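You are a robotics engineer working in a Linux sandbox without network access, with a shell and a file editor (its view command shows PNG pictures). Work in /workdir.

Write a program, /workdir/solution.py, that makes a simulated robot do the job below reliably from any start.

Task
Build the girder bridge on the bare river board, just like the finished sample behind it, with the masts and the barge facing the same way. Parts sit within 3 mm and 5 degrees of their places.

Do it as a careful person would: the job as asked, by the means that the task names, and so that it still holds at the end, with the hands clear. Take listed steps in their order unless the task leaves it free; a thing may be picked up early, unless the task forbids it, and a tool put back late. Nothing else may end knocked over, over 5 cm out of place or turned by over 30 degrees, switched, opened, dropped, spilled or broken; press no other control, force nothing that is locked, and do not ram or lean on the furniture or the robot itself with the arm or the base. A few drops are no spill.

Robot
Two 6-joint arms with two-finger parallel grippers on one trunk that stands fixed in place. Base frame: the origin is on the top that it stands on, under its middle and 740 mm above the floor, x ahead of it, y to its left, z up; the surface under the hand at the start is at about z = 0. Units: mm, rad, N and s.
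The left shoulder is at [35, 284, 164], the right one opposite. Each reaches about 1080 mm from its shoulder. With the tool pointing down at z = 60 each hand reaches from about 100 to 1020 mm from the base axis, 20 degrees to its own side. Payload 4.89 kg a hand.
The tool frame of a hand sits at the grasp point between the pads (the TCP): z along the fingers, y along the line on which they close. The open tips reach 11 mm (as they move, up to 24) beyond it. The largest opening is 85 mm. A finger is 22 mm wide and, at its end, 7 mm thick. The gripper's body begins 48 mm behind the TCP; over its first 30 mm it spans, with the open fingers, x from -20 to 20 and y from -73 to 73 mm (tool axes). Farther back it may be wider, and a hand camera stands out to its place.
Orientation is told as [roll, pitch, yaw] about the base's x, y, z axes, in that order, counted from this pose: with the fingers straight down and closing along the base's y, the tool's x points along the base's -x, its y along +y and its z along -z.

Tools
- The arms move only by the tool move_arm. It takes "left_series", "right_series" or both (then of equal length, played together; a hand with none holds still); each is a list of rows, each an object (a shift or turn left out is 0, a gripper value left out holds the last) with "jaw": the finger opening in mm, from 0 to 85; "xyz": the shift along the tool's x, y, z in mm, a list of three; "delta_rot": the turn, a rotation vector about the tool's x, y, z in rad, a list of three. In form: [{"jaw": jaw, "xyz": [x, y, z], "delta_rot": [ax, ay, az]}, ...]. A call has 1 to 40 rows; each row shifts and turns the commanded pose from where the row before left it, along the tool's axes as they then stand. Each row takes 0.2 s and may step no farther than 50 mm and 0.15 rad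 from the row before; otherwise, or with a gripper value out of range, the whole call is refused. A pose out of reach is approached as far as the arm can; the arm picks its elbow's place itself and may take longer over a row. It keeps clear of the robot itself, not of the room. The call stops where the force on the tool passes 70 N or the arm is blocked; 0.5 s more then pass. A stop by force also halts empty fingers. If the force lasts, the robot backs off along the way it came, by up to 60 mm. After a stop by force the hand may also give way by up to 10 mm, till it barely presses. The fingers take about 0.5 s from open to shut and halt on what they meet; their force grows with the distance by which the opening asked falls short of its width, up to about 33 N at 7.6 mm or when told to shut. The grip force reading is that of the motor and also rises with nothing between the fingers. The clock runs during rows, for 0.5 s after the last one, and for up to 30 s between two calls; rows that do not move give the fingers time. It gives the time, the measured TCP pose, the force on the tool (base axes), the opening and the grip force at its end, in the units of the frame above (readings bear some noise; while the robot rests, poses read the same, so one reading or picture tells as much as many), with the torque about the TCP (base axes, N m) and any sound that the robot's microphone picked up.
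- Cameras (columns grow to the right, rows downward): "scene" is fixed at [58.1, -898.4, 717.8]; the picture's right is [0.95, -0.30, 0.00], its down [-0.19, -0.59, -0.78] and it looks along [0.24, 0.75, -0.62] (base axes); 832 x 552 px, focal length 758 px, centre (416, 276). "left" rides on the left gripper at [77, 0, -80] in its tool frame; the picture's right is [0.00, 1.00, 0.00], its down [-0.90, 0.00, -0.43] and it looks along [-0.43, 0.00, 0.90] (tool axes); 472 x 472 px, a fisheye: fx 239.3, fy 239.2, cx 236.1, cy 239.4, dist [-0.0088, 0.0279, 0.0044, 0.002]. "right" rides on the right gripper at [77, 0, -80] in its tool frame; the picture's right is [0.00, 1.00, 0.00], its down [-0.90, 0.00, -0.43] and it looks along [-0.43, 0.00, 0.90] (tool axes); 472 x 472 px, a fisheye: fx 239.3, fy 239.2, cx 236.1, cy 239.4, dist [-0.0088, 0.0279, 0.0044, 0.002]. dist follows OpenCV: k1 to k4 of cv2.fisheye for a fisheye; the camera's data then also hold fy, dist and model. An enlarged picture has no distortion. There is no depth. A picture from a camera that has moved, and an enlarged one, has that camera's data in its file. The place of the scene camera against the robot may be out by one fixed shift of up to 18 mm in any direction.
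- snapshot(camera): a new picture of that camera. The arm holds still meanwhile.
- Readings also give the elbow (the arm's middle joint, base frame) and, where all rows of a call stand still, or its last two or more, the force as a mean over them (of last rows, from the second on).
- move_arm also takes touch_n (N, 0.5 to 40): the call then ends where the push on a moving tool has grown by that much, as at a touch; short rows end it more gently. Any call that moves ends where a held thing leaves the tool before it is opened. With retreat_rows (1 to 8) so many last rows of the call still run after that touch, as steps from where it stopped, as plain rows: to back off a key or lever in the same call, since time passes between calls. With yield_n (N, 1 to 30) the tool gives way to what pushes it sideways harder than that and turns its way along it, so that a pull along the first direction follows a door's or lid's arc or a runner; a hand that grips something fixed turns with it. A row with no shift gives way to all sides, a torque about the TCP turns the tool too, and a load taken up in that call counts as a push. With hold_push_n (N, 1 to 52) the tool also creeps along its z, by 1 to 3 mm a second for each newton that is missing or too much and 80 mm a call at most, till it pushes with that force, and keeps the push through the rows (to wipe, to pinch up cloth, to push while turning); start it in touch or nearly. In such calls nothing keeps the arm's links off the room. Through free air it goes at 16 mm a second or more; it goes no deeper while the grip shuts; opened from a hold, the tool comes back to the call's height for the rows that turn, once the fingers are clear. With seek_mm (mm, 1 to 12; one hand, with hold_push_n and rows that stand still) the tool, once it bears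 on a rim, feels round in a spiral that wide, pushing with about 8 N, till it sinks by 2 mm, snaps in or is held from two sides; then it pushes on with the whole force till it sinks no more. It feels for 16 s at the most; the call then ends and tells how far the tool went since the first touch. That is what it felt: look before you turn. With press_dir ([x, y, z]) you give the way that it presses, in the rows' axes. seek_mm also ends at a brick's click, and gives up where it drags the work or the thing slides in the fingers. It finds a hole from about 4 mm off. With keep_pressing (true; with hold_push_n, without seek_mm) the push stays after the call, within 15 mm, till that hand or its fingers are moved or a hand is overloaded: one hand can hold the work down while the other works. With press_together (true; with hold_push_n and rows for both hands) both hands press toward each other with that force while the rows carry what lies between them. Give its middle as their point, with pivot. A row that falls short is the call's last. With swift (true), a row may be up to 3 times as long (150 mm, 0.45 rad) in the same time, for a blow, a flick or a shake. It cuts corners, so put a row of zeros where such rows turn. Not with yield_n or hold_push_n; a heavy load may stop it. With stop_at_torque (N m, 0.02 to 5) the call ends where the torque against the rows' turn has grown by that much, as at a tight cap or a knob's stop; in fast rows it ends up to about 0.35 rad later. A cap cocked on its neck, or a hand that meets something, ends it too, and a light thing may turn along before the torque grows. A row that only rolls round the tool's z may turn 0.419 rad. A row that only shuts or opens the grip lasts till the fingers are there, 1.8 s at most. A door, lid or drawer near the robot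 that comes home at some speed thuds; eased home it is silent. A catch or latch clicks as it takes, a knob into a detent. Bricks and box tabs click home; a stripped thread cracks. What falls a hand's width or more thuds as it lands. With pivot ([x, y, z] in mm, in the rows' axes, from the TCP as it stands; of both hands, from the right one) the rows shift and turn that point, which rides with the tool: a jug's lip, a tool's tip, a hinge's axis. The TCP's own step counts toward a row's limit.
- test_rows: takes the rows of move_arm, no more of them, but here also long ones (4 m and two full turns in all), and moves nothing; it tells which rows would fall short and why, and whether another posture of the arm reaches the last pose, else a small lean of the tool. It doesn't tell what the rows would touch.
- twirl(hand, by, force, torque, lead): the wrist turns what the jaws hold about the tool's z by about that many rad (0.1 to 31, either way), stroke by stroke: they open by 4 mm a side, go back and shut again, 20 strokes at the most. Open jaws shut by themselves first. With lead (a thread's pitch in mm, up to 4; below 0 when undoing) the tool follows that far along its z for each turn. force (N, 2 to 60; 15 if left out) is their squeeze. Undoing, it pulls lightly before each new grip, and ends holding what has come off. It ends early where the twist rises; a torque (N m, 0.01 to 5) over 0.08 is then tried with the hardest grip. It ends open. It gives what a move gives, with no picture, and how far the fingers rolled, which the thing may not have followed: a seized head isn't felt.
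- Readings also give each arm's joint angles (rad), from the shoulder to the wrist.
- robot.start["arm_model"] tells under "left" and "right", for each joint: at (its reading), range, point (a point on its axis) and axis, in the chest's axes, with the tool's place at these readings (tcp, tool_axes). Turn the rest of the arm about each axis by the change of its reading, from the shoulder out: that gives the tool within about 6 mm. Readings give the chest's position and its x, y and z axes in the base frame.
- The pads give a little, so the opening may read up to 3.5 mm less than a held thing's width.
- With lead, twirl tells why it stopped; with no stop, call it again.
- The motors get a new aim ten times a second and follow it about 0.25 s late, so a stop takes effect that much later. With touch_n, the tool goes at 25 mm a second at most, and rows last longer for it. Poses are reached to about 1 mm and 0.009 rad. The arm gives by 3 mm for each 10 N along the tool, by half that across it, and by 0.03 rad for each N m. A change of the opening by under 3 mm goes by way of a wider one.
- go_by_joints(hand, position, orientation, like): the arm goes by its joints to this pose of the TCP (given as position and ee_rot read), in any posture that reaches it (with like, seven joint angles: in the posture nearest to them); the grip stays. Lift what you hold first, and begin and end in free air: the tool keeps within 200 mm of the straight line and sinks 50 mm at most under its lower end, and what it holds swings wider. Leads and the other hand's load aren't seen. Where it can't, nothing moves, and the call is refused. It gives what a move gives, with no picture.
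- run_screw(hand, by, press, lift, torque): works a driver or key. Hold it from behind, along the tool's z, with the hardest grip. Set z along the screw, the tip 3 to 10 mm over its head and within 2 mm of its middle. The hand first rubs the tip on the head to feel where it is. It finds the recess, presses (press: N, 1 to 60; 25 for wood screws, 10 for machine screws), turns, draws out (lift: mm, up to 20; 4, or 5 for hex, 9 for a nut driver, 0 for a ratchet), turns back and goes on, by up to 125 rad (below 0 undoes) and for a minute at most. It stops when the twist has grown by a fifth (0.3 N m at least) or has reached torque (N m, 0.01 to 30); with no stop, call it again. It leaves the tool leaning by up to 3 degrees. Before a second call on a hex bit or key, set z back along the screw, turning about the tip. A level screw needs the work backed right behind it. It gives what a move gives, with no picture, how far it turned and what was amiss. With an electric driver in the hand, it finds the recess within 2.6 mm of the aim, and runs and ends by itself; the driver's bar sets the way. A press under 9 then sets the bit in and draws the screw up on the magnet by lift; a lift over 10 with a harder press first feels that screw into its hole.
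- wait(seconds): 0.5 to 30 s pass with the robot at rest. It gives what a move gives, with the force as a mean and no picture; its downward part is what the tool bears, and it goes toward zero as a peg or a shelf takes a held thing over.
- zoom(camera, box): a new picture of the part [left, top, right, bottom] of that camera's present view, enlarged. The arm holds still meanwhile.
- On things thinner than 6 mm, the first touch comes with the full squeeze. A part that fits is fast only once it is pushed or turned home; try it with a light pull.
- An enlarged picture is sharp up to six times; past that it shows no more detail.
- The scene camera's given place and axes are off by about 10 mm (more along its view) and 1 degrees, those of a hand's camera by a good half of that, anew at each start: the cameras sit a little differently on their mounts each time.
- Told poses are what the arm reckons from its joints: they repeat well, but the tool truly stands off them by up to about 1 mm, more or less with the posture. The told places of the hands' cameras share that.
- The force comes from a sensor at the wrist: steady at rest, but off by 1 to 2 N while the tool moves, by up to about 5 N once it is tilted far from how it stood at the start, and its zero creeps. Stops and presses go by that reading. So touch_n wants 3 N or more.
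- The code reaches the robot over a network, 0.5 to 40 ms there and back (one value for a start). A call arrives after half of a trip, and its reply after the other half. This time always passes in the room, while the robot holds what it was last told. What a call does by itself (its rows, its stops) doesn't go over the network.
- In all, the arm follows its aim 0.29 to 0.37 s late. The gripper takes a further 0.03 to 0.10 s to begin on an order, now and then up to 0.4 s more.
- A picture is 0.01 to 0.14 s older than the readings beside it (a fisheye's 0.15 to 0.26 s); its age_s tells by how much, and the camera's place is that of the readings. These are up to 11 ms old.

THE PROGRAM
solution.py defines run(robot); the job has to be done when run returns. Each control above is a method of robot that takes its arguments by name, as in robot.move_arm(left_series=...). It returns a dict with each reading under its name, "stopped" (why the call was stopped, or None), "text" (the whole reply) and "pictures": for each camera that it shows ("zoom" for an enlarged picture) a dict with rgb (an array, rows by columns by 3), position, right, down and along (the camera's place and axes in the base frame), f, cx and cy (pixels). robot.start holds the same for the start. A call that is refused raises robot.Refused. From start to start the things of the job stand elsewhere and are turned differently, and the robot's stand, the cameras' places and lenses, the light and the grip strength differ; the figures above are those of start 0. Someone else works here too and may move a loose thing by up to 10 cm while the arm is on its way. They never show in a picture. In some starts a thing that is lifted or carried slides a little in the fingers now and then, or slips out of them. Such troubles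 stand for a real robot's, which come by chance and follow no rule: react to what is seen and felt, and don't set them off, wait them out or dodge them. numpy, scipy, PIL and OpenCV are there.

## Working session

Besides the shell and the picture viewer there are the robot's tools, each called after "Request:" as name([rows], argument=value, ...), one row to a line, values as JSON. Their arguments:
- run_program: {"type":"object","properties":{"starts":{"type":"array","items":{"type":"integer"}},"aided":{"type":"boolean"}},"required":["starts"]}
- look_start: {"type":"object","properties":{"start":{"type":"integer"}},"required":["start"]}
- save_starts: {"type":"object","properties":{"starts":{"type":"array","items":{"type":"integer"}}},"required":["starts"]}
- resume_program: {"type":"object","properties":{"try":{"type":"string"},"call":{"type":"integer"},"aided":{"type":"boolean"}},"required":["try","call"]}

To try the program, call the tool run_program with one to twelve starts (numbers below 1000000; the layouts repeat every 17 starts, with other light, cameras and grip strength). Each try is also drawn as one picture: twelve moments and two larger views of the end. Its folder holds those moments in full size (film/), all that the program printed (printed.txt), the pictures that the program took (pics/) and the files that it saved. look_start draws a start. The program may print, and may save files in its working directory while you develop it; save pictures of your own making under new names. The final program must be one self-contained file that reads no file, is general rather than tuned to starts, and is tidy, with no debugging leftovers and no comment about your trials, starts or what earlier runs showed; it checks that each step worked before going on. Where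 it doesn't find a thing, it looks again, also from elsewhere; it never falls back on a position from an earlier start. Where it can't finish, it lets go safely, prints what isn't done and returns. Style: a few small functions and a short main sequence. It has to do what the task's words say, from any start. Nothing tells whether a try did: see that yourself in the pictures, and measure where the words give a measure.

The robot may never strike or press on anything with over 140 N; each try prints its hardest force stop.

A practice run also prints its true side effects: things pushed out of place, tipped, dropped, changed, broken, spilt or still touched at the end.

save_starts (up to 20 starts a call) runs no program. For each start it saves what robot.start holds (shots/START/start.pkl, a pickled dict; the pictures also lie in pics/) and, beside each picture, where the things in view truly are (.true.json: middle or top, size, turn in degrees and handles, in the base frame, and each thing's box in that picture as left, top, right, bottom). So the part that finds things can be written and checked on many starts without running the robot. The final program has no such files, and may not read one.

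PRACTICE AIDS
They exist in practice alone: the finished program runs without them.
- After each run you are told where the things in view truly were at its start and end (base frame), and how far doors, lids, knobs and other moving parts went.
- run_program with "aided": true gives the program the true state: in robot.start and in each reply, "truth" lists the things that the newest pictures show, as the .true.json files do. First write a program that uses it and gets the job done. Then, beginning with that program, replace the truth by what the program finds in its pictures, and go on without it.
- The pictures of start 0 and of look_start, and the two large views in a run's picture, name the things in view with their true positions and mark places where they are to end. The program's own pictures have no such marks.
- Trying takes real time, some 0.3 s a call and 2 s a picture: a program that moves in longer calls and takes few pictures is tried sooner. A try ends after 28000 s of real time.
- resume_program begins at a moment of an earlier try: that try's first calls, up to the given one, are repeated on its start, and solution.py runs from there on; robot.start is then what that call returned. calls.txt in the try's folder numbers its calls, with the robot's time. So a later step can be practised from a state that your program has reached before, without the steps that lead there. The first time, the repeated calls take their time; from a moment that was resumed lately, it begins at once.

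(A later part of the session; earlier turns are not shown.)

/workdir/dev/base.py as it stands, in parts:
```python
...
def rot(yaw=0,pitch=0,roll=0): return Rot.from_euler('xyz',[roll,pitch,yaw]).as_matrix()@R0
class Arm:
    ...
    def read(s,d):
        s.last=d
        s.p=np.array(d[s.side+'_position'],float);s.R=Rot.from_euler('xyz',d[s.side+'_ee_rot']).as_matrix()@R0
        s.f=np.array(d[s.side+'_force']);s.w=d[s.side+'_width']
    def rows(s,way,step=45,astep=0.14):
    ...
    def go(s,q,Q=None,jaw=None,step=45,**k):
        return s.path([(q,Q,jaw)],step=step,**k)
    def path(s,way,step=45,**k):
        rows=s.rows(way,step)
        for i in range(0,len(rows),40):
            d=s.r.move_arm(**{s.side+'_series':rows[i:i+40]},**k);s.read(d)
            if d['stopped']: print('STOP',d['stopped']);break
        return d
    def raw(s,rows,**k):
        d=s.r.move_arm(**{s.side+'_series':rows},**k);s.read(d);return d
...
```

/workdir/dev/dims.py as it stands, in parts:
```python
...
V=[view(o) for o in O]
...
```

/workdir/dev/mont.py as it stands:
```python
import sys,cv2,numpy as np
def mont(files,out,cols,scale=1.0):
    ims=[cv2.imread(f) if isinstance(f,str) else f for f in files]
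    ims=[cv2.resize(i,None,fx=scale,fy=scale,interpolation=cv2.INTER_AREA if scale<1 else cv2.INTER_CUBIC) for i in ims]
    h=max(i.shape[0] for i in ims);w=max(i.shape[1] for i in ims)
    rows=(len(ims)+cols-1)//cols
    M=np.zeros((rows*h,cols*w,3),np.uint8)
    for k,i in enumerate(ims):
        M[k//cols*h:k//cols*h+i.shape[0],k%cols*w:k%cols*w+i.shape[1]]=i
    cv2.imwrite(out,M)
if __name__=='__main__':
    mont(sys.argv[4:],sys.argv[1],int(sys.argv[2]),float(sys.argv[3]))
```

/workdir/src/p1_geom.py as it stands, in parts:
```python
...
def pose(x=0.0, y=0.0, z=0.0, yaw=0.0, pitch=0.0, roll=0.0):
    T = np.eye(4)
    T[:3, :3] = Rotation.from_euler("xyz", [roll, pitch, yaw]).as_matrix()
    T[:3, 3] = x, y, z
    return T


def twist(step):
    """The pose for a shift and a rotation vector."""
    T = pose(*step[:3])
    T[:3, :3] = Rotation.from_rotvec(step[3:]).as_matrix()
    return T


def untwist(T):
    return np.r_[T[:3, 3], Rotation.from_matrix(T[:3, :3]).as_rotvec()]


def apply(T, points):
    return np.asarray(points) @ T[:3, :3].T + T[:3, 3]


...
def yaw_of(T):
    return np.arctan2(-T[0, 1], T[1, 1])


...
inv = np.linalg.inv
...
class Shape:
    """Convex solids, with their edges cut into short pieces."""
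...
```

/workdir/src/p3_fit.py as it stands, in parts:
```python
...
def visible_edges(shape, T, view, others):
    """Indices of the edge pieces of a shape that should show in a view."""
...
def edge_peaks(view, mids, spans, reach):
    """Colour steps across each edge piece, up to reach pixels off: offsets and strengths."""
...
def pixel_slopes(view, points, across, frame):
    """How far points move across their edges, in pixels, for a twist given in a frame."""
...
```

View /tmp/m.png

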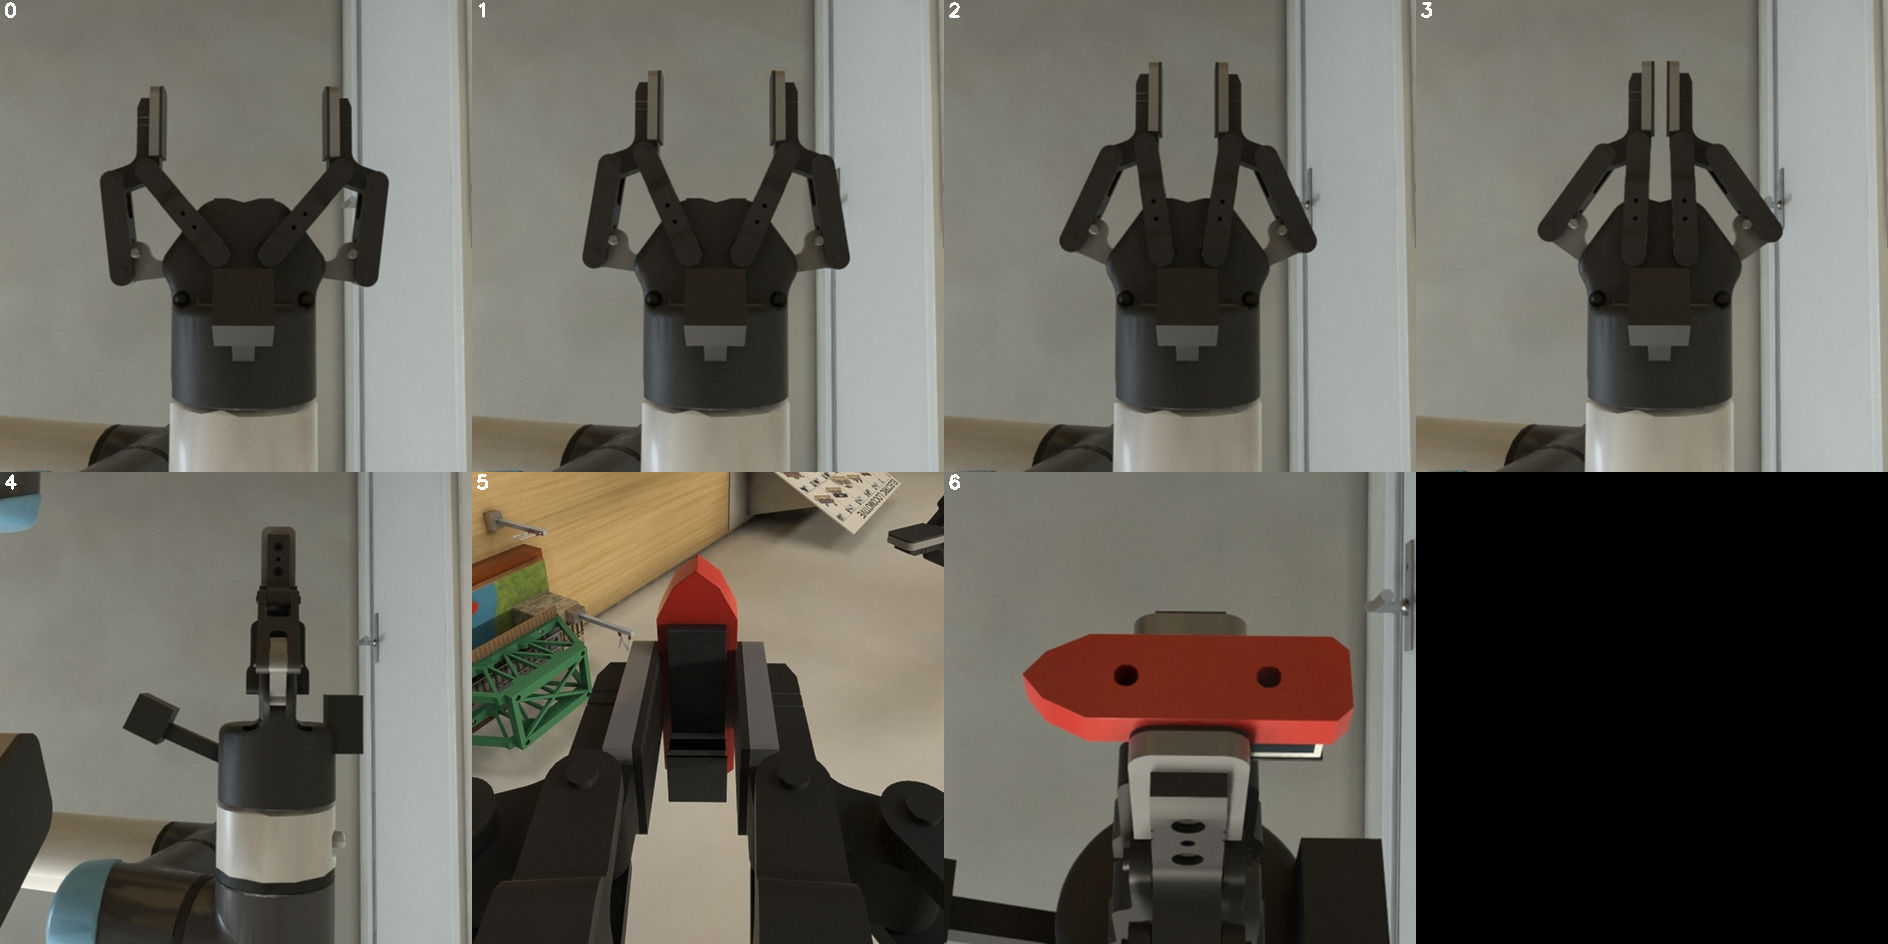

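```bash
cd /workdir; cat > /tmp/a.py <<'E'
import sys,pickle,cv2,numpy as np;sys.path.insert(0,'dev')
from mont import mont
O=pickle.load(open('runs/005_start0/ex.pkl','rb'))
def rect(i,plane,val,ur,vr,s=3,grid=10):
    c=O[i]['pic'];p=c['position'];C=np.c_[c['right'],c['down'],c['along']];t,R,w=O[i]['other'];print(w)
    u,v=np.meshgrid(np.arange(ur[0],ur[1],1/s),np.arange(vr[1],vr[0],-1/s));w=u*0+val
    P=np.stack({'z':(u,v,w),'y':(u,w,v),'x':(w,u,v)}[plane],-1)@R.T+t
    q=(P-p)@C
    im=cv2.remap(c['rgb'][...,::-1].copy(),(c['cx']+c['f']*q[...,0]/q[...,2]).astype('f'),(c['cy']+c['f']*q[...,1]/q[...,2]).astype('f'),cv2.INTER_CUBIC)
    im=(255*(im/255.)**.6).astype('uint8');g=im.copy()
    for a in range(int(np.ceil(ur[0]/grid))*grid,ur[1],grid):
        x=int(round((a-ur[0])*s));cv2.line(g,(x,0),(x,9999),(255,0,0),1);cv2.putText(im,str(a),(x+1,10),0,.3,(0,0,0),1)
    for a in range(int(np.ceil(vr[0]/grid))*grid,vr[1],grid):
        y=int(round((vr[1]-a)*s));cv2.line(g,(0,y),(9999,y),(255,0,0),1);cv2.putText(im,str(a),(0,y-1),0,.35,(0,0,0),1)
    return cv2.addWeighted(im,.7,g,.3,0)
mont([rect(i,'x',0,(-100,100),(-130,40)) for i in range(4)]+[rect(4,'y',0,(-80,120),(-130,40))],'/tmp/m.png',3)
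E
python3 /tmp/a.py
cat > dev/sample.py <<'E'
src=open('dev/dims.py').read().split("ims=[]")[0]
import sys;sys.argv=['','-0.5']
import io,contextlib
with contextlib.redirect_stdout(io.StringIO()): exec(src)
def fit(S,T,views,sd,sigs,others=()):
    for sig in sigs:
        H=np.diag(1/np.array(sd)**2);g=np.zeros(6)
        for v in views:
            e=visible_edges(S,T,v,others)
            if len(e)<3: continue
            M=apply(T,S.mids[e]);px=v.f/np.linalg.norm(M-v.T[:3,3],axis=1).mean();s=max(sig*px,.6)
            ac,wh,st=edge_peaks(v,M,S.spans[e]@T[:3,:3].T,int(3*s)+1)
            w=st*np.exp(-wh**2/2/s**2);r=(w*wh).sum(1)/(w.sum(1)+1e-9);w=w.sum(1)/(w.sum(1)+.3)
            J=pixel_slopes(v,M,ac,T);H+=J.T@(J*w[:,None]);g+=J.T@(w*r)
        T=T@twist(np.linalg.solve(H,g))
    return T
def back(v,uv,z):
    r=v.T[:3,:3]@np.r_[(np.array(uv)-v.centre)/v.f,1];return v.T[:3,3]+r*(z-v.T[2,3])/r[2]
print('table edge',back(V[42],(30,223),0),back(V[44],(440,226),0))
for z in (34,38,42,46): print(z,back(V[42],(142,56),z),back(V[44],(324,55),z))
print('plinth',back(V[42],(124,22),30),back(V[44],(343,22),30))
pickle.dump((V,P),open('/tmp/V.pkl','wb')) if 0 else 0
N={'pier':('pier',pose(0,6,12)),'barge':('barge',pose(-62,-48,12,np.pi))}
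for s,y in((1,0),(-1,np.pi)):
    A=pose(160*s,6,12,y);Dk=pose(75.5*s,6,56)
    N[f'ab{s}']=('abut',A);N[f'mast{s}']=('mast',A@pose(10,21,54));N[f'deck{s}']=('deck',Dk);N[f'brace{s}']=('brace',Dk@pose(0,0,72))
    N[f'g{s}a']=('girder',Dk@pose(0,-24.5,10));N[f'g{s}b']=('girder',Dk@pose(0,24.5,10,np.pi))
N['board']=('board',pose())
ALL=Shape([(apply(T,p),c) for k,T in N.values() for p,c in SH[k].solids])
best=[]
for z in (22,24,26,28,30):
    a=back(V[42],(142,56),z+12);T=fit(ALL,pose(a[0]+60,-50.3,z,-np.pi/2),V[42:45],[3,3,3,.001,.001,.01],[1,.7,.5,.3]);print(z,T[:3,3],np.degrees(yaw_of(T)))
T0=fit(ALL,pose(back(V[42],(142,56),38)[0]+60,-50.3,26,-np.pi/2),V[42:45],[3,3,3,.001,.001,.01],[2,2,2,1.5,1,1,.7,.5,.3,.2,.2]);print(T0[:3,3])
for n,(k,T) in N.items():
    F=fit(SH[k],T0@T,V[42:45]+[V[39],V[40]],[3,3,.01,.0001,.0001,.01],[1.5,1.5,1,1,.7,.5,.3,.2,.2],[(SH[kk],T0@TT) for nn,(kk,TT) in N.items() if nn!=n]);print(n,untwist(inv(T0@T)@F))
E
python3 dev/sample.py
```

```text
85.2
58.0
27.9
6.5
6.5
table edge [ 697.31 -329.65    0.  ] [696.84 230.18   0.  ]
34 [ 559.3  -240.47   34.  ] [558.24 140.24  34.  ]
38 [ 556.98 -239.8    38.  ] [555.96 139.69  38.  ]
42 [ 554.67 -239.12   42.  ] [553.68 139.15  42.  ]
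46 [ 552.36 -238.45   46.  ] [551.4 138.6  46. ]
plinth [ 545.06 -247.33   30.  ] [544.52 147.51  30.  ]
22 [618.4  -50.41  23.03] -90.07286340325285
24 [617.3  -50.4   24.57] -90.05364558718263
26 [615.46 -50.21  28.62] -90.02959965613063
28 [613.85 -50.24  30.81] -90.04881072601671
30 [613.85 -50.25  30.86] -90.04624206703448
[613.85 -50.27  30.86]
pier [ 0.05 -0.32  0.    0.    0.    0.  ]
barge [ 1.46  0.27 -0.03 -0.   -0.    0.  ]
ab1 [-0.32 -0.85 -0.    0.   -0.    0.  ]
mast1 [-0.27 -0.78 -0.   -0.   -0.    0.  ]
deck1 [-0.    0.68  0.01 -0.   -0.    0.01]
brace1 [-0.04  0.17 -0.   -0.    0.   -0.  ]
g1a [-0.   -0.13  0.    0.    0.   -0.  ]
g1b [ 0.05  0.17 -0.    0.   -0.   -0.  ]
ab-1 [-0.24  0.97 -0.   -0.   -0.   -0.  ]
mast-1 [-0.09  0.64 -0.   -0.   -0.    0.  ]
deck-1 [ 0.05  0.38  0.   -0.    0.    0.  ]
brace-1 [-0.01  0.13 -0.01 -0.    0.    0.  ]
g-1a [ 0.06 -0.08 -0.01  0.   -0.    0.  ]
g-1b [-0.02  0.21 -0.    0.    0.    0.  ]
board [ 0.    0.05 -0.02  0.   -0.    0.  ]
```

View /tmp/m.png

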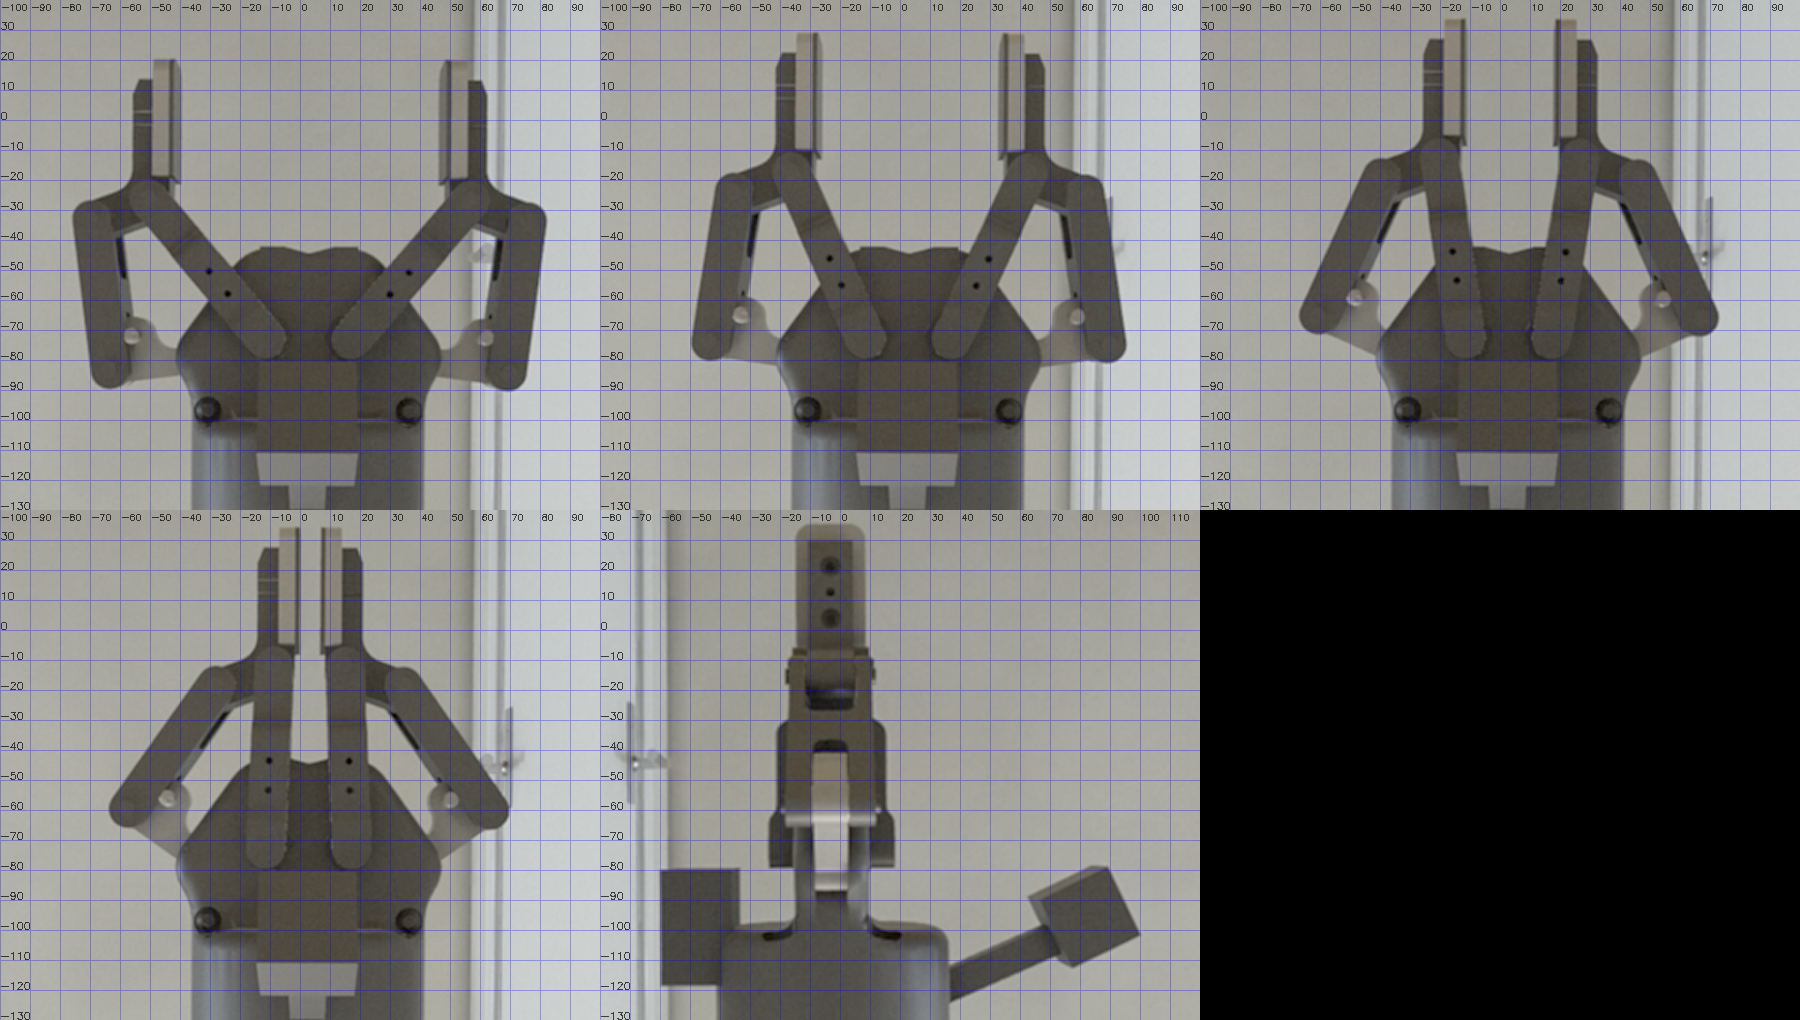

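```bash
cd /workdir; cat dev/base.py > solution.py; cat >> solution.py <<'E'
def run(robot):
    np.set_printoptions(suppress=True,precision=2)
    L=Arm(robot,'left');R=Arm(robot,'right')
    D=np.radians
    def err(a,q,Q,tag): print(tag,a.p-q,1000*Rot.from_matrix(a.R@Q.T).as_rotvec(),a.f,a.last['time_s'])
    for q,Q in [([350,-200,200],rot(1.)),([250,-50,120],rot(-1.5))]:
        R.go(q,Q);err(R,q,Q,'move')
        for i in range(3): R.read(robot.wait(seconds=.5));err(R,q,Q,' wait')
        for i in range(3):
            R.go(q,Q);err(R,q,Q,' corr')
        for dx in (.3,.3,-.3,-.3,1,-1):
            R.raw([{'xyz':list(R.R.T@[dx,0,0])}]);err(R,q,Q,f' step {dx}')
    R.go([170,-100,120],rot(0),jaw=0);R.go([170,-100,32]);R.read(robot.wait(seconds=.5))
    for i in range(11):
        R.raw([{'xyz':[0,0,1]},{},{}]);print('down',R.p,R.f,R.last.get('right_mean force'),R.last['stopped'])
    R.go([205,-100,40]);R.go([205,-100,29]);R.read(robot.wait(seconds=.5))
    for i in range(9):
        R.raw([{'xyz':[-1,0,0]},{},{}]);print('push',R.p,R.f,R.last['stopped'])
    R.go([200,-100,120]);R.go([170,-100,120]);R.go([170,-100,35])
    d=R.raw([{'xyz':[0,0,1]}]*20,touch_n=4);print('touch',R.p,R.f,d['stopped'],d['time_s']);R.read(robot.wait(seconds=.5));print(R.p,R.f)
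    R.go([300,-100,350],jaw=85)
    # park left backwards and look around
    for az in (0,30,60,90,120,150):
        a=D(az);L.go([60+500*np.cos(a),420+500*np.sin(a),400],rot(a));print(az,L.p,L.last['left_joint angles'],L.last['left_elbow'])
        if az in(0,90,150): robot.snapshot(camera='left')
    def test(q,Q):
        top=np.array([q[0],q[1],350.]);rows=R.rows([(top,Q,None),(q,Q,None)],step=2000,astep=4);return robot.test_rows(right_series=rows)['text']
    for x in (230,210,200,190,180,170,160):
        for y in (D(90),0): print(x,y,test([x,420,70],rot(y)))
    for y in (90,0,-90,170):
      for x in (300,280,260,240,220): print('own',x,y,test([x,-420,40],rot(D(y-35))))
    for x in (160,140,120,100,80): print('pole',x,test([x,0,30],rot(D(90))),'|',test([x,0,30],rot(D(0))))
    for y in (400,440,460,480,500): print('far',y,test([300,y,30],rot(D(90))))
    robot.snapshot(camera='scene')
    R.go([300,-100,350],rot(0,pitch=1.3));robot.snapshot(camera='right')
    R.go([350,0,350],rot(D(90),pitch=-.8));robot.snapshot(camera='right')
E
```

```text
(no output)
```

Request:
run_program(starts=[0])

```text
start 0: the program ran to its end; ended at 91 s after 121 calls; force stops 0; side effects: none; picture: runs/006_start0/film.png
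truly, at the start (base frame, mm): stone pier middle [489.0, -89.0, 26.0], turned 169.0 degrees; red barge middle [484.0, -284.0, 10.0], turned 96.0 degrees; stone abutment middle [416.0, -344.0, 31.0], turned 125.0 degrees; track deck middle [404.0, -213.0, 9.0], turned -78.0 degrees; green top brace middle [523.0, -478.0, 5.0], turned 129.0 degrees; catenary mast middle [469.0, 11.0, 43.0], turned -46.0 degrees; green side girder middle [159.0, -267.0, 35.0], turned -91.0 degrees; green side girder middle [316.0, -384.0, 35.0], turned 84.0 degrees; stone abutment middle [388.0, 296.0, 31.0], turned -8.0 degrees; track deck middle [398.0, 122.0, 9.0], turned -91.0 degrees; green top brace middle [96.0, 121.0, 5.0], turned -37.0 degrees; catenary mast middle [504.0, 101.0, 43.0], turned 1.0 degrees; green side girder middle [267.0, 251.0, 35.0], turned -99.0 degrees; green side girder middle [322.0, 271.0, 35.0], turned 91.0 degrees; river board middle [279.0, -50.0, 10.0], turned -90.0 degrees; black headlamp middle [406.0, 477.0, 10.0], turned 160.0 degrees
truly, at the end (base frame, mm): stone pier middle [489.0, -89.0, 26.0], turned 169.0 degrees; red barge middle [484.0, -284.0, 10.0], turned 96.0 degrees; stone abutment middle [416.0, -344.0, 31.0], turned 125.0 degrees; track deck middle [404.0, -213.0, 9.0], turned -78.0 degrees; green top brace middle [523.0, -478.0, 5.0], turned 129.0 degrees; catenary mast middle [469.0, 11.0, 43.0], turned -46.0 degrees; green side girder middle [159.0, -267.0, 35.0], turned -91.0 degrees; green side girder middle [316.0, -384.0, 35.0], turned 84.0 degrees; stone abutment middle [388.0, 296.0, 31.0], turned -8.0 degrees; track deck middle [398.0, 122.0, 9.0], turned -91.0 degrees; green top brace middle [96.0, 121.0, 5.0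], turned -37.0 degrees; catenary mast middle [504.0, 101.0, 43.0], turned 1.0 degrees; green side girder middle [267.0, 251.0, 35.0], turned -99.0 degrees; green side girder middle [322.0, 271.0, 35.0], turned 91.0 degrees; river board middle [283.0, -50.0, 10.0], turned -89.0 degrees
ow 1, 2 (row 1: joint 6 at its end (1 is at the shoulder); short by 10.0 mm and 0.07 rad; no clear posture reaches the last pose from here; it does with the tool turned by [-0.262, 0.0, 0.0] rad about the base axes)
own 220 170 right hand would fall short: row 1, 2 (row 1: joint 6 at its end (1 is at the shoulder); short by 19.0 mm and 0.122 rad; no clear posture reaches the last pose from here; it does with the tool turned by [-0.524, 0.0, 0.0] rad about the base axes)
pole 160 every row is in reach | every row is in reach
pole 140 every row is in reach | every row is in reach
pole 120 every row is in reach | every row is in reach
pole 100 right hand would fall short: row 2 (row 2: the arm would meet the robot's body; short by 30.0 mm and 0.0 rad; no clear posture reaches the last pose from here) | right hand would fall short: row 2 (row 2: the arm would meet the robot's body; short by 30.0 mm and 0.0 rad; no clear posture reaches the last pose from here; it does with the tool turned by [-0.262, 0.0, 0.0] rad about the base axes)
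pole 80 right hand would fall short: row 2 (row 2: the arm would meet the robot's body; short by 86.0 mm and 0.0 rad; no clear posture reaches the last pose from here) | right hand would fall short: row 2 (row 2: the arm would meet the robot's body; short by 114.0 mm and 0.0 rad; no clear posture reaches the last pose from here; it does with the tool turned by [0.0, 0.262, 0.0] rad about the base axes)
far 400 right hand would fall short: row 1, 2 (row 1: joint 3 at its end (1 is at the shoulder); short by 47.0 mm and 0.14 rad; another posture of the arm reaches the last pose)
far 440 right hand would fall short: row 1, 2 (row 1: joint 3 at its end (1 is at the shoulder); short by 88.0 mm and 0.244 rad; another posture of the arm reaches the last pose)
far 460 right hand would fall short: row 1, 2 (row 1: joint 3 at its end (1 is at the shoulder); short by 109.0 mm and 0.297 rad; another posture of the arm reaches the last pose)
far 480 right hand would fall short: row 1, 2 (row 1: joint 3 at its end (1 is at the shoulder); short by 129.0 mm and 0.349 rad; no clear posture reaches the last pose from here; it does with the tool turned by [0.524, 0.0, 0.0] rad about the base axes)
far 500 right hand would fall short: row 1, 2 (row 1: joint 3 at its end (1 is at the shoulder); short by 150.0 mm and 0.401 rad; no clear posture reaches the last pose from here; it does with the tool turned by [0.524, 0.0, 0.0] rad about the base axes)
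```

```bash
cd /workdir; cut -c1-230 runs/006_start0/printed.txt; python3 dev/mont.py /tmp/m.png 3 0.8 $(ls runs/006_start0/pics/*.png | tail -6)
```

```text
move [-0.2 -0.2  0. ] [-5.23 -2.58 -2.99] [ 0.2 -0.2  0.3] 2.3
 wait [ 0.  -0.3  0. ] [-4.99 -0.35 -4.99] [-0.2 -0.2 -0.2] 3.3
 wait [ 0.  -0.3  0. ] [-4.99 -0.35 -4.99] [ 0.  -0.1  0. ] 4.3
 wait [ 0.  -0.3  0. ] [-4.99 -0.35 -4.99] [ 0.5  0.  -0.2] 5.3
 corr [0.2 0.4 0. ] [ 3.67 -3.54  3.  ] [ 0.2 -0.4 -0.1] 6.2
 corr [ 0.  -0.5 -0.1] [6.3  4.28 4.01] [-0.2  0.1 -0.4] 7.0
 corr [ 0.  -0.4 -0.1] [-4.14 -0.91  4.  ] [ 0.3 -0.1 -0.1] 7.8
 step 0.3 [ 0.4  0.6 -0.1] [-4.14 -0.91  4.  ] [ 0.1  0.4 -0.2] 8.7
 step 0.3 [ 0.4  0.5 -0.2] [-4.14 -0.91  4.  ] [ 0.1 -0.2 -0.5] 9.5
 step -0.3 [ 0.4  0.6 -0.2] [-4.14 -0.91  4.  ] [ 0.   0.  -0.4] 10.4
 step -0.3 [ 0.4  0.5 -0.2] [-4.14 -0.91  4.  ] [-0.2 -0.3 -0.6] 11.2
 step 1 [ 0.4  0.6 -0.2] [-4.14 -0.91  4.  ] [-0.1  0.1 -0.3] 12.1
 step -1 [ 0.4  0.5 -0.2] [-4.14 -0.91  4.  ] [-0.1 -0.1 -0.6] 12.9
move [0.5 0.5 0.8] [ 0.27 -3.99 -4.  ] [-0.4 -0.4 -0.2] 17.2
 wait [0.6 0.4 0.9] [ 2.27 -3.85 -3.  ] [ 0.2 -0.5 -0.2] 18.2
 wait [0.6 0.4 0.9] [ 2.27 -3.85 -3.  ] [ 0.1 -0.3 -0.1] 19.2
 wait [0.6 0.4 0.9] [ 2.27 -3.85 -3.  ] [-0.1  0.   0. ] 20.2
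 corr [ 0.3 -0.3 -0.2] [-4.48  6.71 -3.01] [ 0.1  0.1 -0.3] 21.1
 corr [-0.7 -0.2 -0.3] [ 2.2  -2.85 -3.  ] [-0.1 -0.3  0. ] 21.9
 corr [ 0.6  0.6 -0.2] [ 2.2  -2.85 -3.  ] [-0.1 -0.1  0.1] 22.8
 step 0.3 [ 0.5  0.6 -0.2] [ 2.2  -2.85 -3.  ] [-0.4  0.2 -0.3] 23.6
 step 0.3 [ 0.5  0.6 -0.2] [ 2.2  -2.85 -3.  ] [-0.4  0.1 -0.1] 24.4
 step -0.3 [ 0.5  0.6 -0.2] [ 2.2  -2.85 -3.  ] [ 0.   0.  -0.2] 25.3
 step -0.3 [ 0.5  0.6 -0.2] [ 2.2  -2.85 -3.  ] [0.  0.1 0.4] 26.1
 step 1 [ 1.3  0.  -0.2] [ 2.2  -2.85 -3.  ] [ 0.2  0.1 -0.2] 27.0
 step -1 [ 0.5  0.5 -0.1] [ 2.2  -2.85 -3.  ] [ 0.3 -0.1 -0.6] 27.8
down [ 169.8 -100.2   30.9] [-0.2 -0.3 -0.2] [-0.35, -0.11, -0.18] None
down [ 169.5 -100.1   30. ] [-0.4 -0.2  0.1] [-0.36, -0.19, 0.03] None
down [ 169.6 -100.2   28.8] [-0.2  0.4 -0.1] [-0.23, 0.0, 0.06] None
down [ 169.5 -100.3   27.7] [-0.2 -0.1  0. ] [-0.18, 0.05, 0.07] None
down [ 169.7 -100.3   26.8] [ 0.  -0.1  0. ] [-0.17, -0.05, 0.13] None
down [ 169.6 -100.4   25.8] [-0.4  0.4 -0.3] [-0.2, 0.19, -0.07] None
down [ 169.5 -100.3   24.8] [-0.2  0.2  0. ] [-0.19, 0.1, 0.06] None
down [ 169.6 -100.4   24. ] [-0.2  0.2  1.1] [-0.25, 0.12, 0.91] None
down [ 169.6 -100.4   24. ] [-0.8 -0.1  3.5] [-0.71, -0.26, 3.23] None
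down [ 169.5 -100.3   23.9] [-1.2 -1.1  6.3] [-1.28, -0.98, 6.47] None
down [ 169.5 -100.3   23.9] [-1.6 -1.6  9.9] [-1.82, -1.57, 9.68] None
push [206.2 -99.5  29.7] [ 0.1  0.  -0.2] None
push [207.1 -99.8  29.5] [-0.3  0.1  0.1] None
push [208.  -99.2  29.6] [-1.5  0.  -0.1] None
push [208.7 -99.4  29.6] [-2.1  0.1  0.7] None
push [209.6 -99.7  29.7] [-2.   0.5 -0.1] None
push [211.2 -99.5  29.7] [-1.5  0.5  0.3] None
push [212.  -98.9  29.8] [-2.4 -0.7 -0.6] None
push [212.8 -99.3  29.7] [-1.9  0.8  0.5] None
push [213.3 -99.7  29.7] [-2.   0.4 -0.1] None
touch [169.  -99.5  24.2] [-0.4  0.5  0.5] stopped in row 13 (right hand): the force on the tool changed by as much as was asked; the commanded pose now lies on the row's line, as far along as the tool got 66.7
[169.  -99.4  24.2] [-0.1  0.3  0.3]
0 [560.  420.4 400.4] [-0.274, -0.016, 0.0, 1.45, 1.435, 1.567, -0.274] [54.9, 411.0, 589.0]
30 [493.  668.8 400.7] [-0.791, -0.014, 0.0, 1.447, 1.429, 1.576, -0.265] [61.0, 411.1, 589.0]
60 [309.9 853.7 400.4] [-1.319, -0.017, 0.0, 1.45, 1.438, 1.569, -0.272] [64.7, 410.9, 589.1]
90 [ 60.5 919.9 400.3] [-1.838, -0.017, 0.0, 1.452, 1.438, 1.574, -0.267] [69.0, 414.9, 589.1]
120 [-189.2  855.   399.5] [-2.363, -0.014, 0.0, 1.45, 1.436, 1.567, -0.271] [68.8, 420.9, 589.0]
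150 [-373.2  669.   400.1] [-2.89, -0.017, 0.0, 1.45, 1.435, 1.574, -0.269] [68.1, 425.0, 588.8]
230 1.5707963267948966 right hand would fall short: row 1, 2 (row 1: joint 3 at its end (1 is at the shoulder); short by 53.0 mm and 0.157 rad; another posture of the arm reaches the last pose)
230 0 right hand would fall short: row 1, 2 (row 1: joint 3 at its end (1 is at the shoulder); short by 52.0 mm and 0.0 rad; no clear posture reaches the last pose from here; it does with the tool turned by [0.192, 0.192, 0.0] rad
210 1.5707963267948966 right hand would fall short: row 1, 2 (row 1: joint 3 at its end (1 is at the shoulder); short by 49.0 mm and 0.14 rad; no clear posture reaches the last pose from here; it does with the tool turned by [0.36
210 0 right hand would fall short: row 1, 2 (row 1: joint 3 at its end (1 is at the shoulder); short by 49.0 mm and 0.0 rad; no clear posture reaches the last pose from here; it does with the tool turned by [0.367, 0.367, 0.0] rad
200 1.5707963267948966 right hand would fall short: row 1, 2 (row 1: joint 3 at its end (1 is at the shoulder); short by 47.0 mm and 0.14 rad; no clear posture reaches the last pose from here)
200 0 right hand would fall short: row 1, 2 (row 1: joint 3 at its end (1 is at the shoulder); short by 47.0 mm and 0.0 rad; no clear posture reaches the last pose from here; it does with the tool turned by [0.367, 0.367, 0.0] rad
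190 1.5707963267948966 right hand would fall short: row 1, 2 (row 1: joint 3 at its end (1 is at the shoulder); short by 46.0 mm and 0.14 rad; no clear posture reaches the last pose from here)
190 0 right hand would fall short: row 1, 2 (row 1: joint 3 at its end (1 is at the shoulder); short by 45.0 mm and 0.0 rad; no clear posture reaches the last pose from here; it does with the tool turned by [0.367, 0.367, 0.0] rad
180 1.5707963267948966 right hand would fall short: row 1, 2 (row 1: joint 3 at its end (1 is at the shoulder); short by 44.0 mm and 0.122 rad; no clear posture reaches the last pose from here)
180 0 right hand would fall short: row 1, 2 (row 1: joint 3 at its end (1 is at the shoulder); short by 44.0 mm and 0.0 rad; no clear posture reaches the last pose from here)
170 1.5707963267948966 right hand would fall short: row 1, 2 (row 1: joint 3 at its end (1 is at the shoulder); short by 42.0 mm and 0.122 rad; no clear posture reaches the last pose from here)
170 0 right hand would fall short: row 1, 2 (row 1: joint 3 at its end (1 is at the shoulder); short by 42.0 mm and 0.0 rad; no clear posture reaches the last pose from here)
160 1.5707963267948966 right hand would fall short: row 1, 2 (row 1: joint 3 at its end (1 is at the shoulder); short by 42.0 mm and 0.122 rad; no clear posture reaches the last pose from here)
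160 0 right hand would fall short: row 1, 2 (row 1: joint 3 at its end (1 is at the shoulder); short by 42.0 mm and 0.0 rad; no clear posture reaches the last pose from here)
own 300 90 every row is in reach
own 280 90 right hand would fall short: row 2 (row 2: the arm would meet the robot's body; short by 19.0 mm and 0.0 rad; no clear posture reaches the last pose from here; it does with the tool turned by [-0.157, -0.209, 0.0] rad a
own 260 90 right hand would fall short: row 2 (row 2: the arm would meet the robot's body; short by 136.0 mm and 0.0 rad; no clear posture reaches the last pose from here; it does with the tool turned by [-0.262, -0.052, 0.0] rad 
own 240 90 right hand would fall short: row 2 (row 2: the arm would meet the robot's body; short by 188.0 mm and 0.0 rad; no clear posture reaches the last pose from here; it does with the tool turned by [-0.262, -0.052, 0.0] rad 
own 220 90 right hand would fall short: row 2 (row 2: the arm would meet the robot's body; short by 210.0 mm and 0.0 rad; no clear posture reaches the last pose from here; it does with the tool turned by [-0.524, -0.087, 0.0] rad 
own 300 0 every row is in reach
own 280 0 right hand would fall short: row 2 (row 2: the arm would meet the robot's body; short by 62.0 mm and 0.0 rad; no clear posture reaches the last pose from here; it does with the tool turned by [-0.209, 0.157, 0.0] rad abo
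own 260 0 right hand would fall short: row 2 (row 2: the arm would meet the robot's body; short by 102.0 mm and 0.0 rad; no clear posture reaches the last pose from here; it does with the tool turned by [-0.209, 0.157, 0.0] rad ab
own 240 0 right hand would fall short: row 2 (row 2: the arm would meet the robot's body; short by 118.0 mm and 0.0 rad; no clear posture reaches the last pose from here; it does with the tool turned by [-0.436, 0.297, 0.0] rad ab
own 220 0 right hand would fall short: row 2 (row 2: the arm would meet the robot's body; short by 190.0 mm and 0.0 rad; no clear posture reaches the last pose from here; it does with the tool turned by [-0.436, 0.297, 0.0] rad ab
own 300 -90 every row is in reach
own 280 -90 right hand would fall short: row 2 (row 2: the arm would meet the robot's body; short by 19.0 mm and 0.0 rad; no clear posture reaches the last pose from here; it does with the tool turned by [0.157, 0.209, 0.0] rad ab
own 260 -90 right hand would fall short: row 2 (row 2: the arm would meet the robot's body; short by 136.0 mm and 0.0 rad; no clear posture reaches the last pose from here; it does with the tool turned by [0.157, 0.209, 0.0] rad a
own 240 -90 right hand would fall short: row 2 (row 2: the arm would meet the robot's body; short by 188.0 mm and 0.0 rad; no clear posture reaches the last pose from here; it does with the tool turned by [-0.262, -0.052, 0.0] rad
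own 220 -90 right hand would fall short: row 2 (row 2: the arm would meet the robot's body; short by 210.0 mm and 0.0 rad; no clear posture reaches the last pose from here; it does with the tool turned by [-0.524, -0.087, 0.0] rad
own 300 170 every row is in reach
own 280 170 right hand would fall short: row 2 (row 2: the arm would meet the robot's body; short by 19.0 mm and 0.0 rad; no clear posture reaches the last pose from here; it does with the tool turned by [-0.192, -0.192, 0.0] rad 
own 260 170 right hand would fall short: row 2 (row 2: joint 6 at its end (1 is at the shoulder); short by 277.0 mm and 0.017 rad; another posture of the arm reaches the last pose)
own 240 170 right hand would fall short: row 1, 2 (row 1: joint 6 at its end (1 is at the shoulder); short by 10.0 mm and 0.07 rad; no clear posture reaches the last pose from here; it does with the tool turned by [-0.262, 0.0, 0.
own 220 170 right hand would fall short: row 1, 2 (row 1: joint 6 at its end (1 is at the shoulder); short by 19.0 mm and 0.122 rad; no clear posture reaches the last pose from here; it does with the tool turned by [-0.524, 0.0, 0
pole 160 every row is in reach | every row is in reach
pole 140 every row is in reach | every row is in reach
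pole 120 every row is in reach | every row is in reach
pole 100 right hand would fall short: row 2 (row 2: the arm would meet the robot's body; short by 30.0 mm and 0.0 rad; no clear posture reaches the last pose from here) | right hand would fall short: row 2 (row 2: the arm would me
pole 80 right hand would fall short: row 2 (row 2: the arm would meet the robot's body; short by 86.0 mm and 0.0 rad; no clear posture reaches the last pose from here) | right hand would fall short: row 2 (row 2: the arm would mee
far 400 right hand would fall short: row 1, 2 (row 1: joint 3 at its end (1 is at the shoulder); short by 47.0 mm and 0.14 rad; another posture of the arm reaches the last pose)
far 440 right hand would fall short: row 1, 2 (row 1: joint 3 at its end (1 is at the shoulder); short by 88.0 mm and 0.244 rad; another posture of the arm reaches the last pose)
far 460 right hand would fall short: row 1, 2 (row 1: joint 3 at its end (1 is at the shoulder); short by 109.0 mm and 0.297 rad; another posture of the arm reaches the last pose)
far 480 right hand would fall short: row 1, 2 (row 1: joint 3 at its end (1 is at the shoulder); short by 129.0 mm and 0.349 rad; no clear posture reaches the last pose from here; it does with the tool turned by [0.524, 0.0, 0.0] 
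far 500 right hand would fall short: row 1, 2 (row 1: joint 3 at its end (1 is at the shoulder); short by 150.0 mm and 0.401 rad; no clear posture reaches the last pose from here; it does with the tool turned by [0.524, 0.0, 0.0] 
```

View /tmp/m.png

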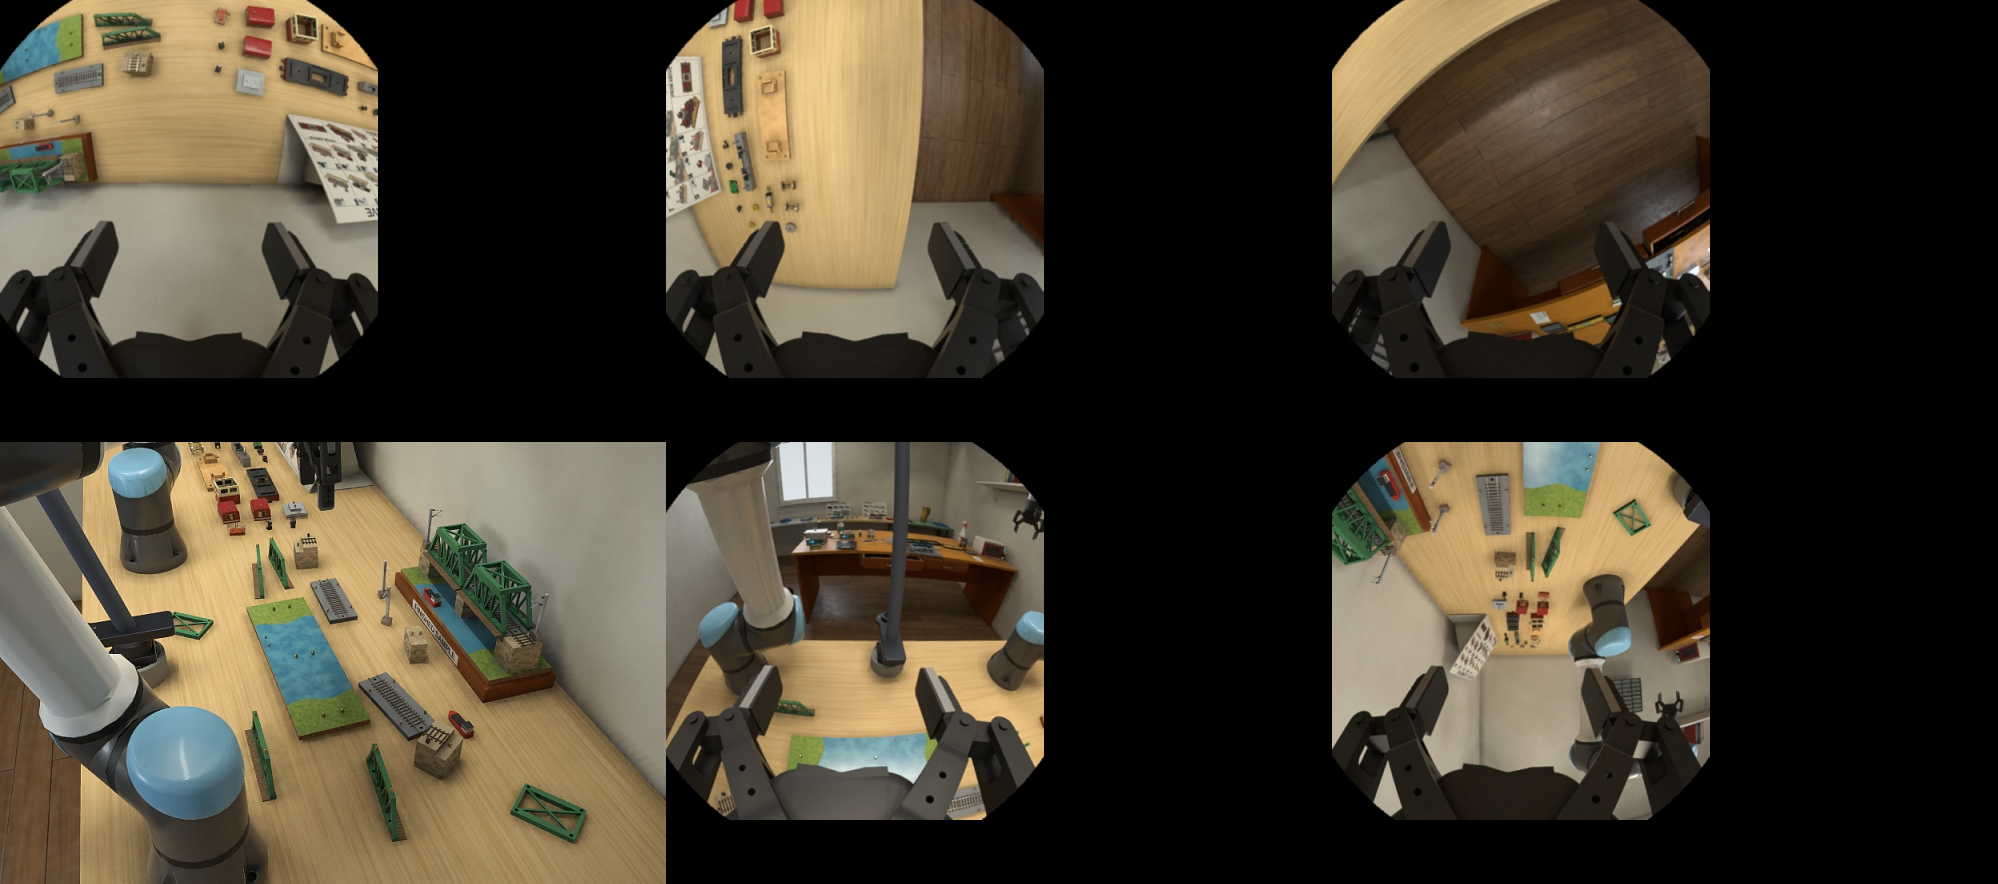

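```bash
cd /workdir; cat dev/base.py > solution.py; cat >> solution.py <<'E'
def run(robot):
    np.set_printoptions(suppress=True,precision=2)
    L=Arm(robot,'left');R=Arm(robot,'right')
    q=np.array([350,-150,200.]);Q=rot(0)
    R.go(q,Q);R.read(robot.wait(seconds=.5))
    cp=q.copy();cR=Q.copy();log=[]
    def step(tag,rows,**k):
        nonlocal cp,cR
        out=[]
        for d,r in rows:
            out.append({'xyz':list(cR.T@d),'delta_rot':list(cR.T@r)});cp=cp+d;cR=Rot.from_rotvec(r).as_matrix()@cR
        R.raw(out,**k)
        print(tag,cp-q,'|',R.p-q,'|',(1000*Rot.from_matrix(cR@Q.T).as_rotvec()).round(1),(1000*Rot.from_matrix(R.R@Q.T).as_rotvec()).round(0),[int(round(1000*x)) for x in R.last['right_joint angles']])
    Z=np.zeros(3);z=(Z,Z)
    for ax in (0,1):
        for s in [1]*12+[-1]*12: step('t',[(np.eye(3)[ax]*.3*s,Z),z])
    for ax in (2,0):
        for s in [1]*10+[-1]*10: step('r',[(Z,np.eye(3)[ax]*.002*s),z])
    for i in range(5): step('updown',[(np.array([0,0,10.]),Z),(np.array([0,0,-10.]),Z),z])
    for i in range(5): step('x',[(np.array([10,0,0.]),Z),z,(np.array([-10,0,0.]),Z),z])
    for i in range(3): step('-x',[(np.array([-10,0,0.]),Z),z,(np.array([10,0,0.]),Z),z])
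    for i in range(3): step('all',[(np.array([10,10,10.]),Z+.03),z,z,(np.array([-10,-10,-10.]),Z-.03),z])
    for i in range(3): step('-all',[(-np.array([10,10,10.]),Z-.03),z,z,(np.array([10,10,10.]),Z+.03),z])
    for i in range(12): step('down',[(np.array([0,0,-2.]),Z),z])
E
```

```text
(no output)
```

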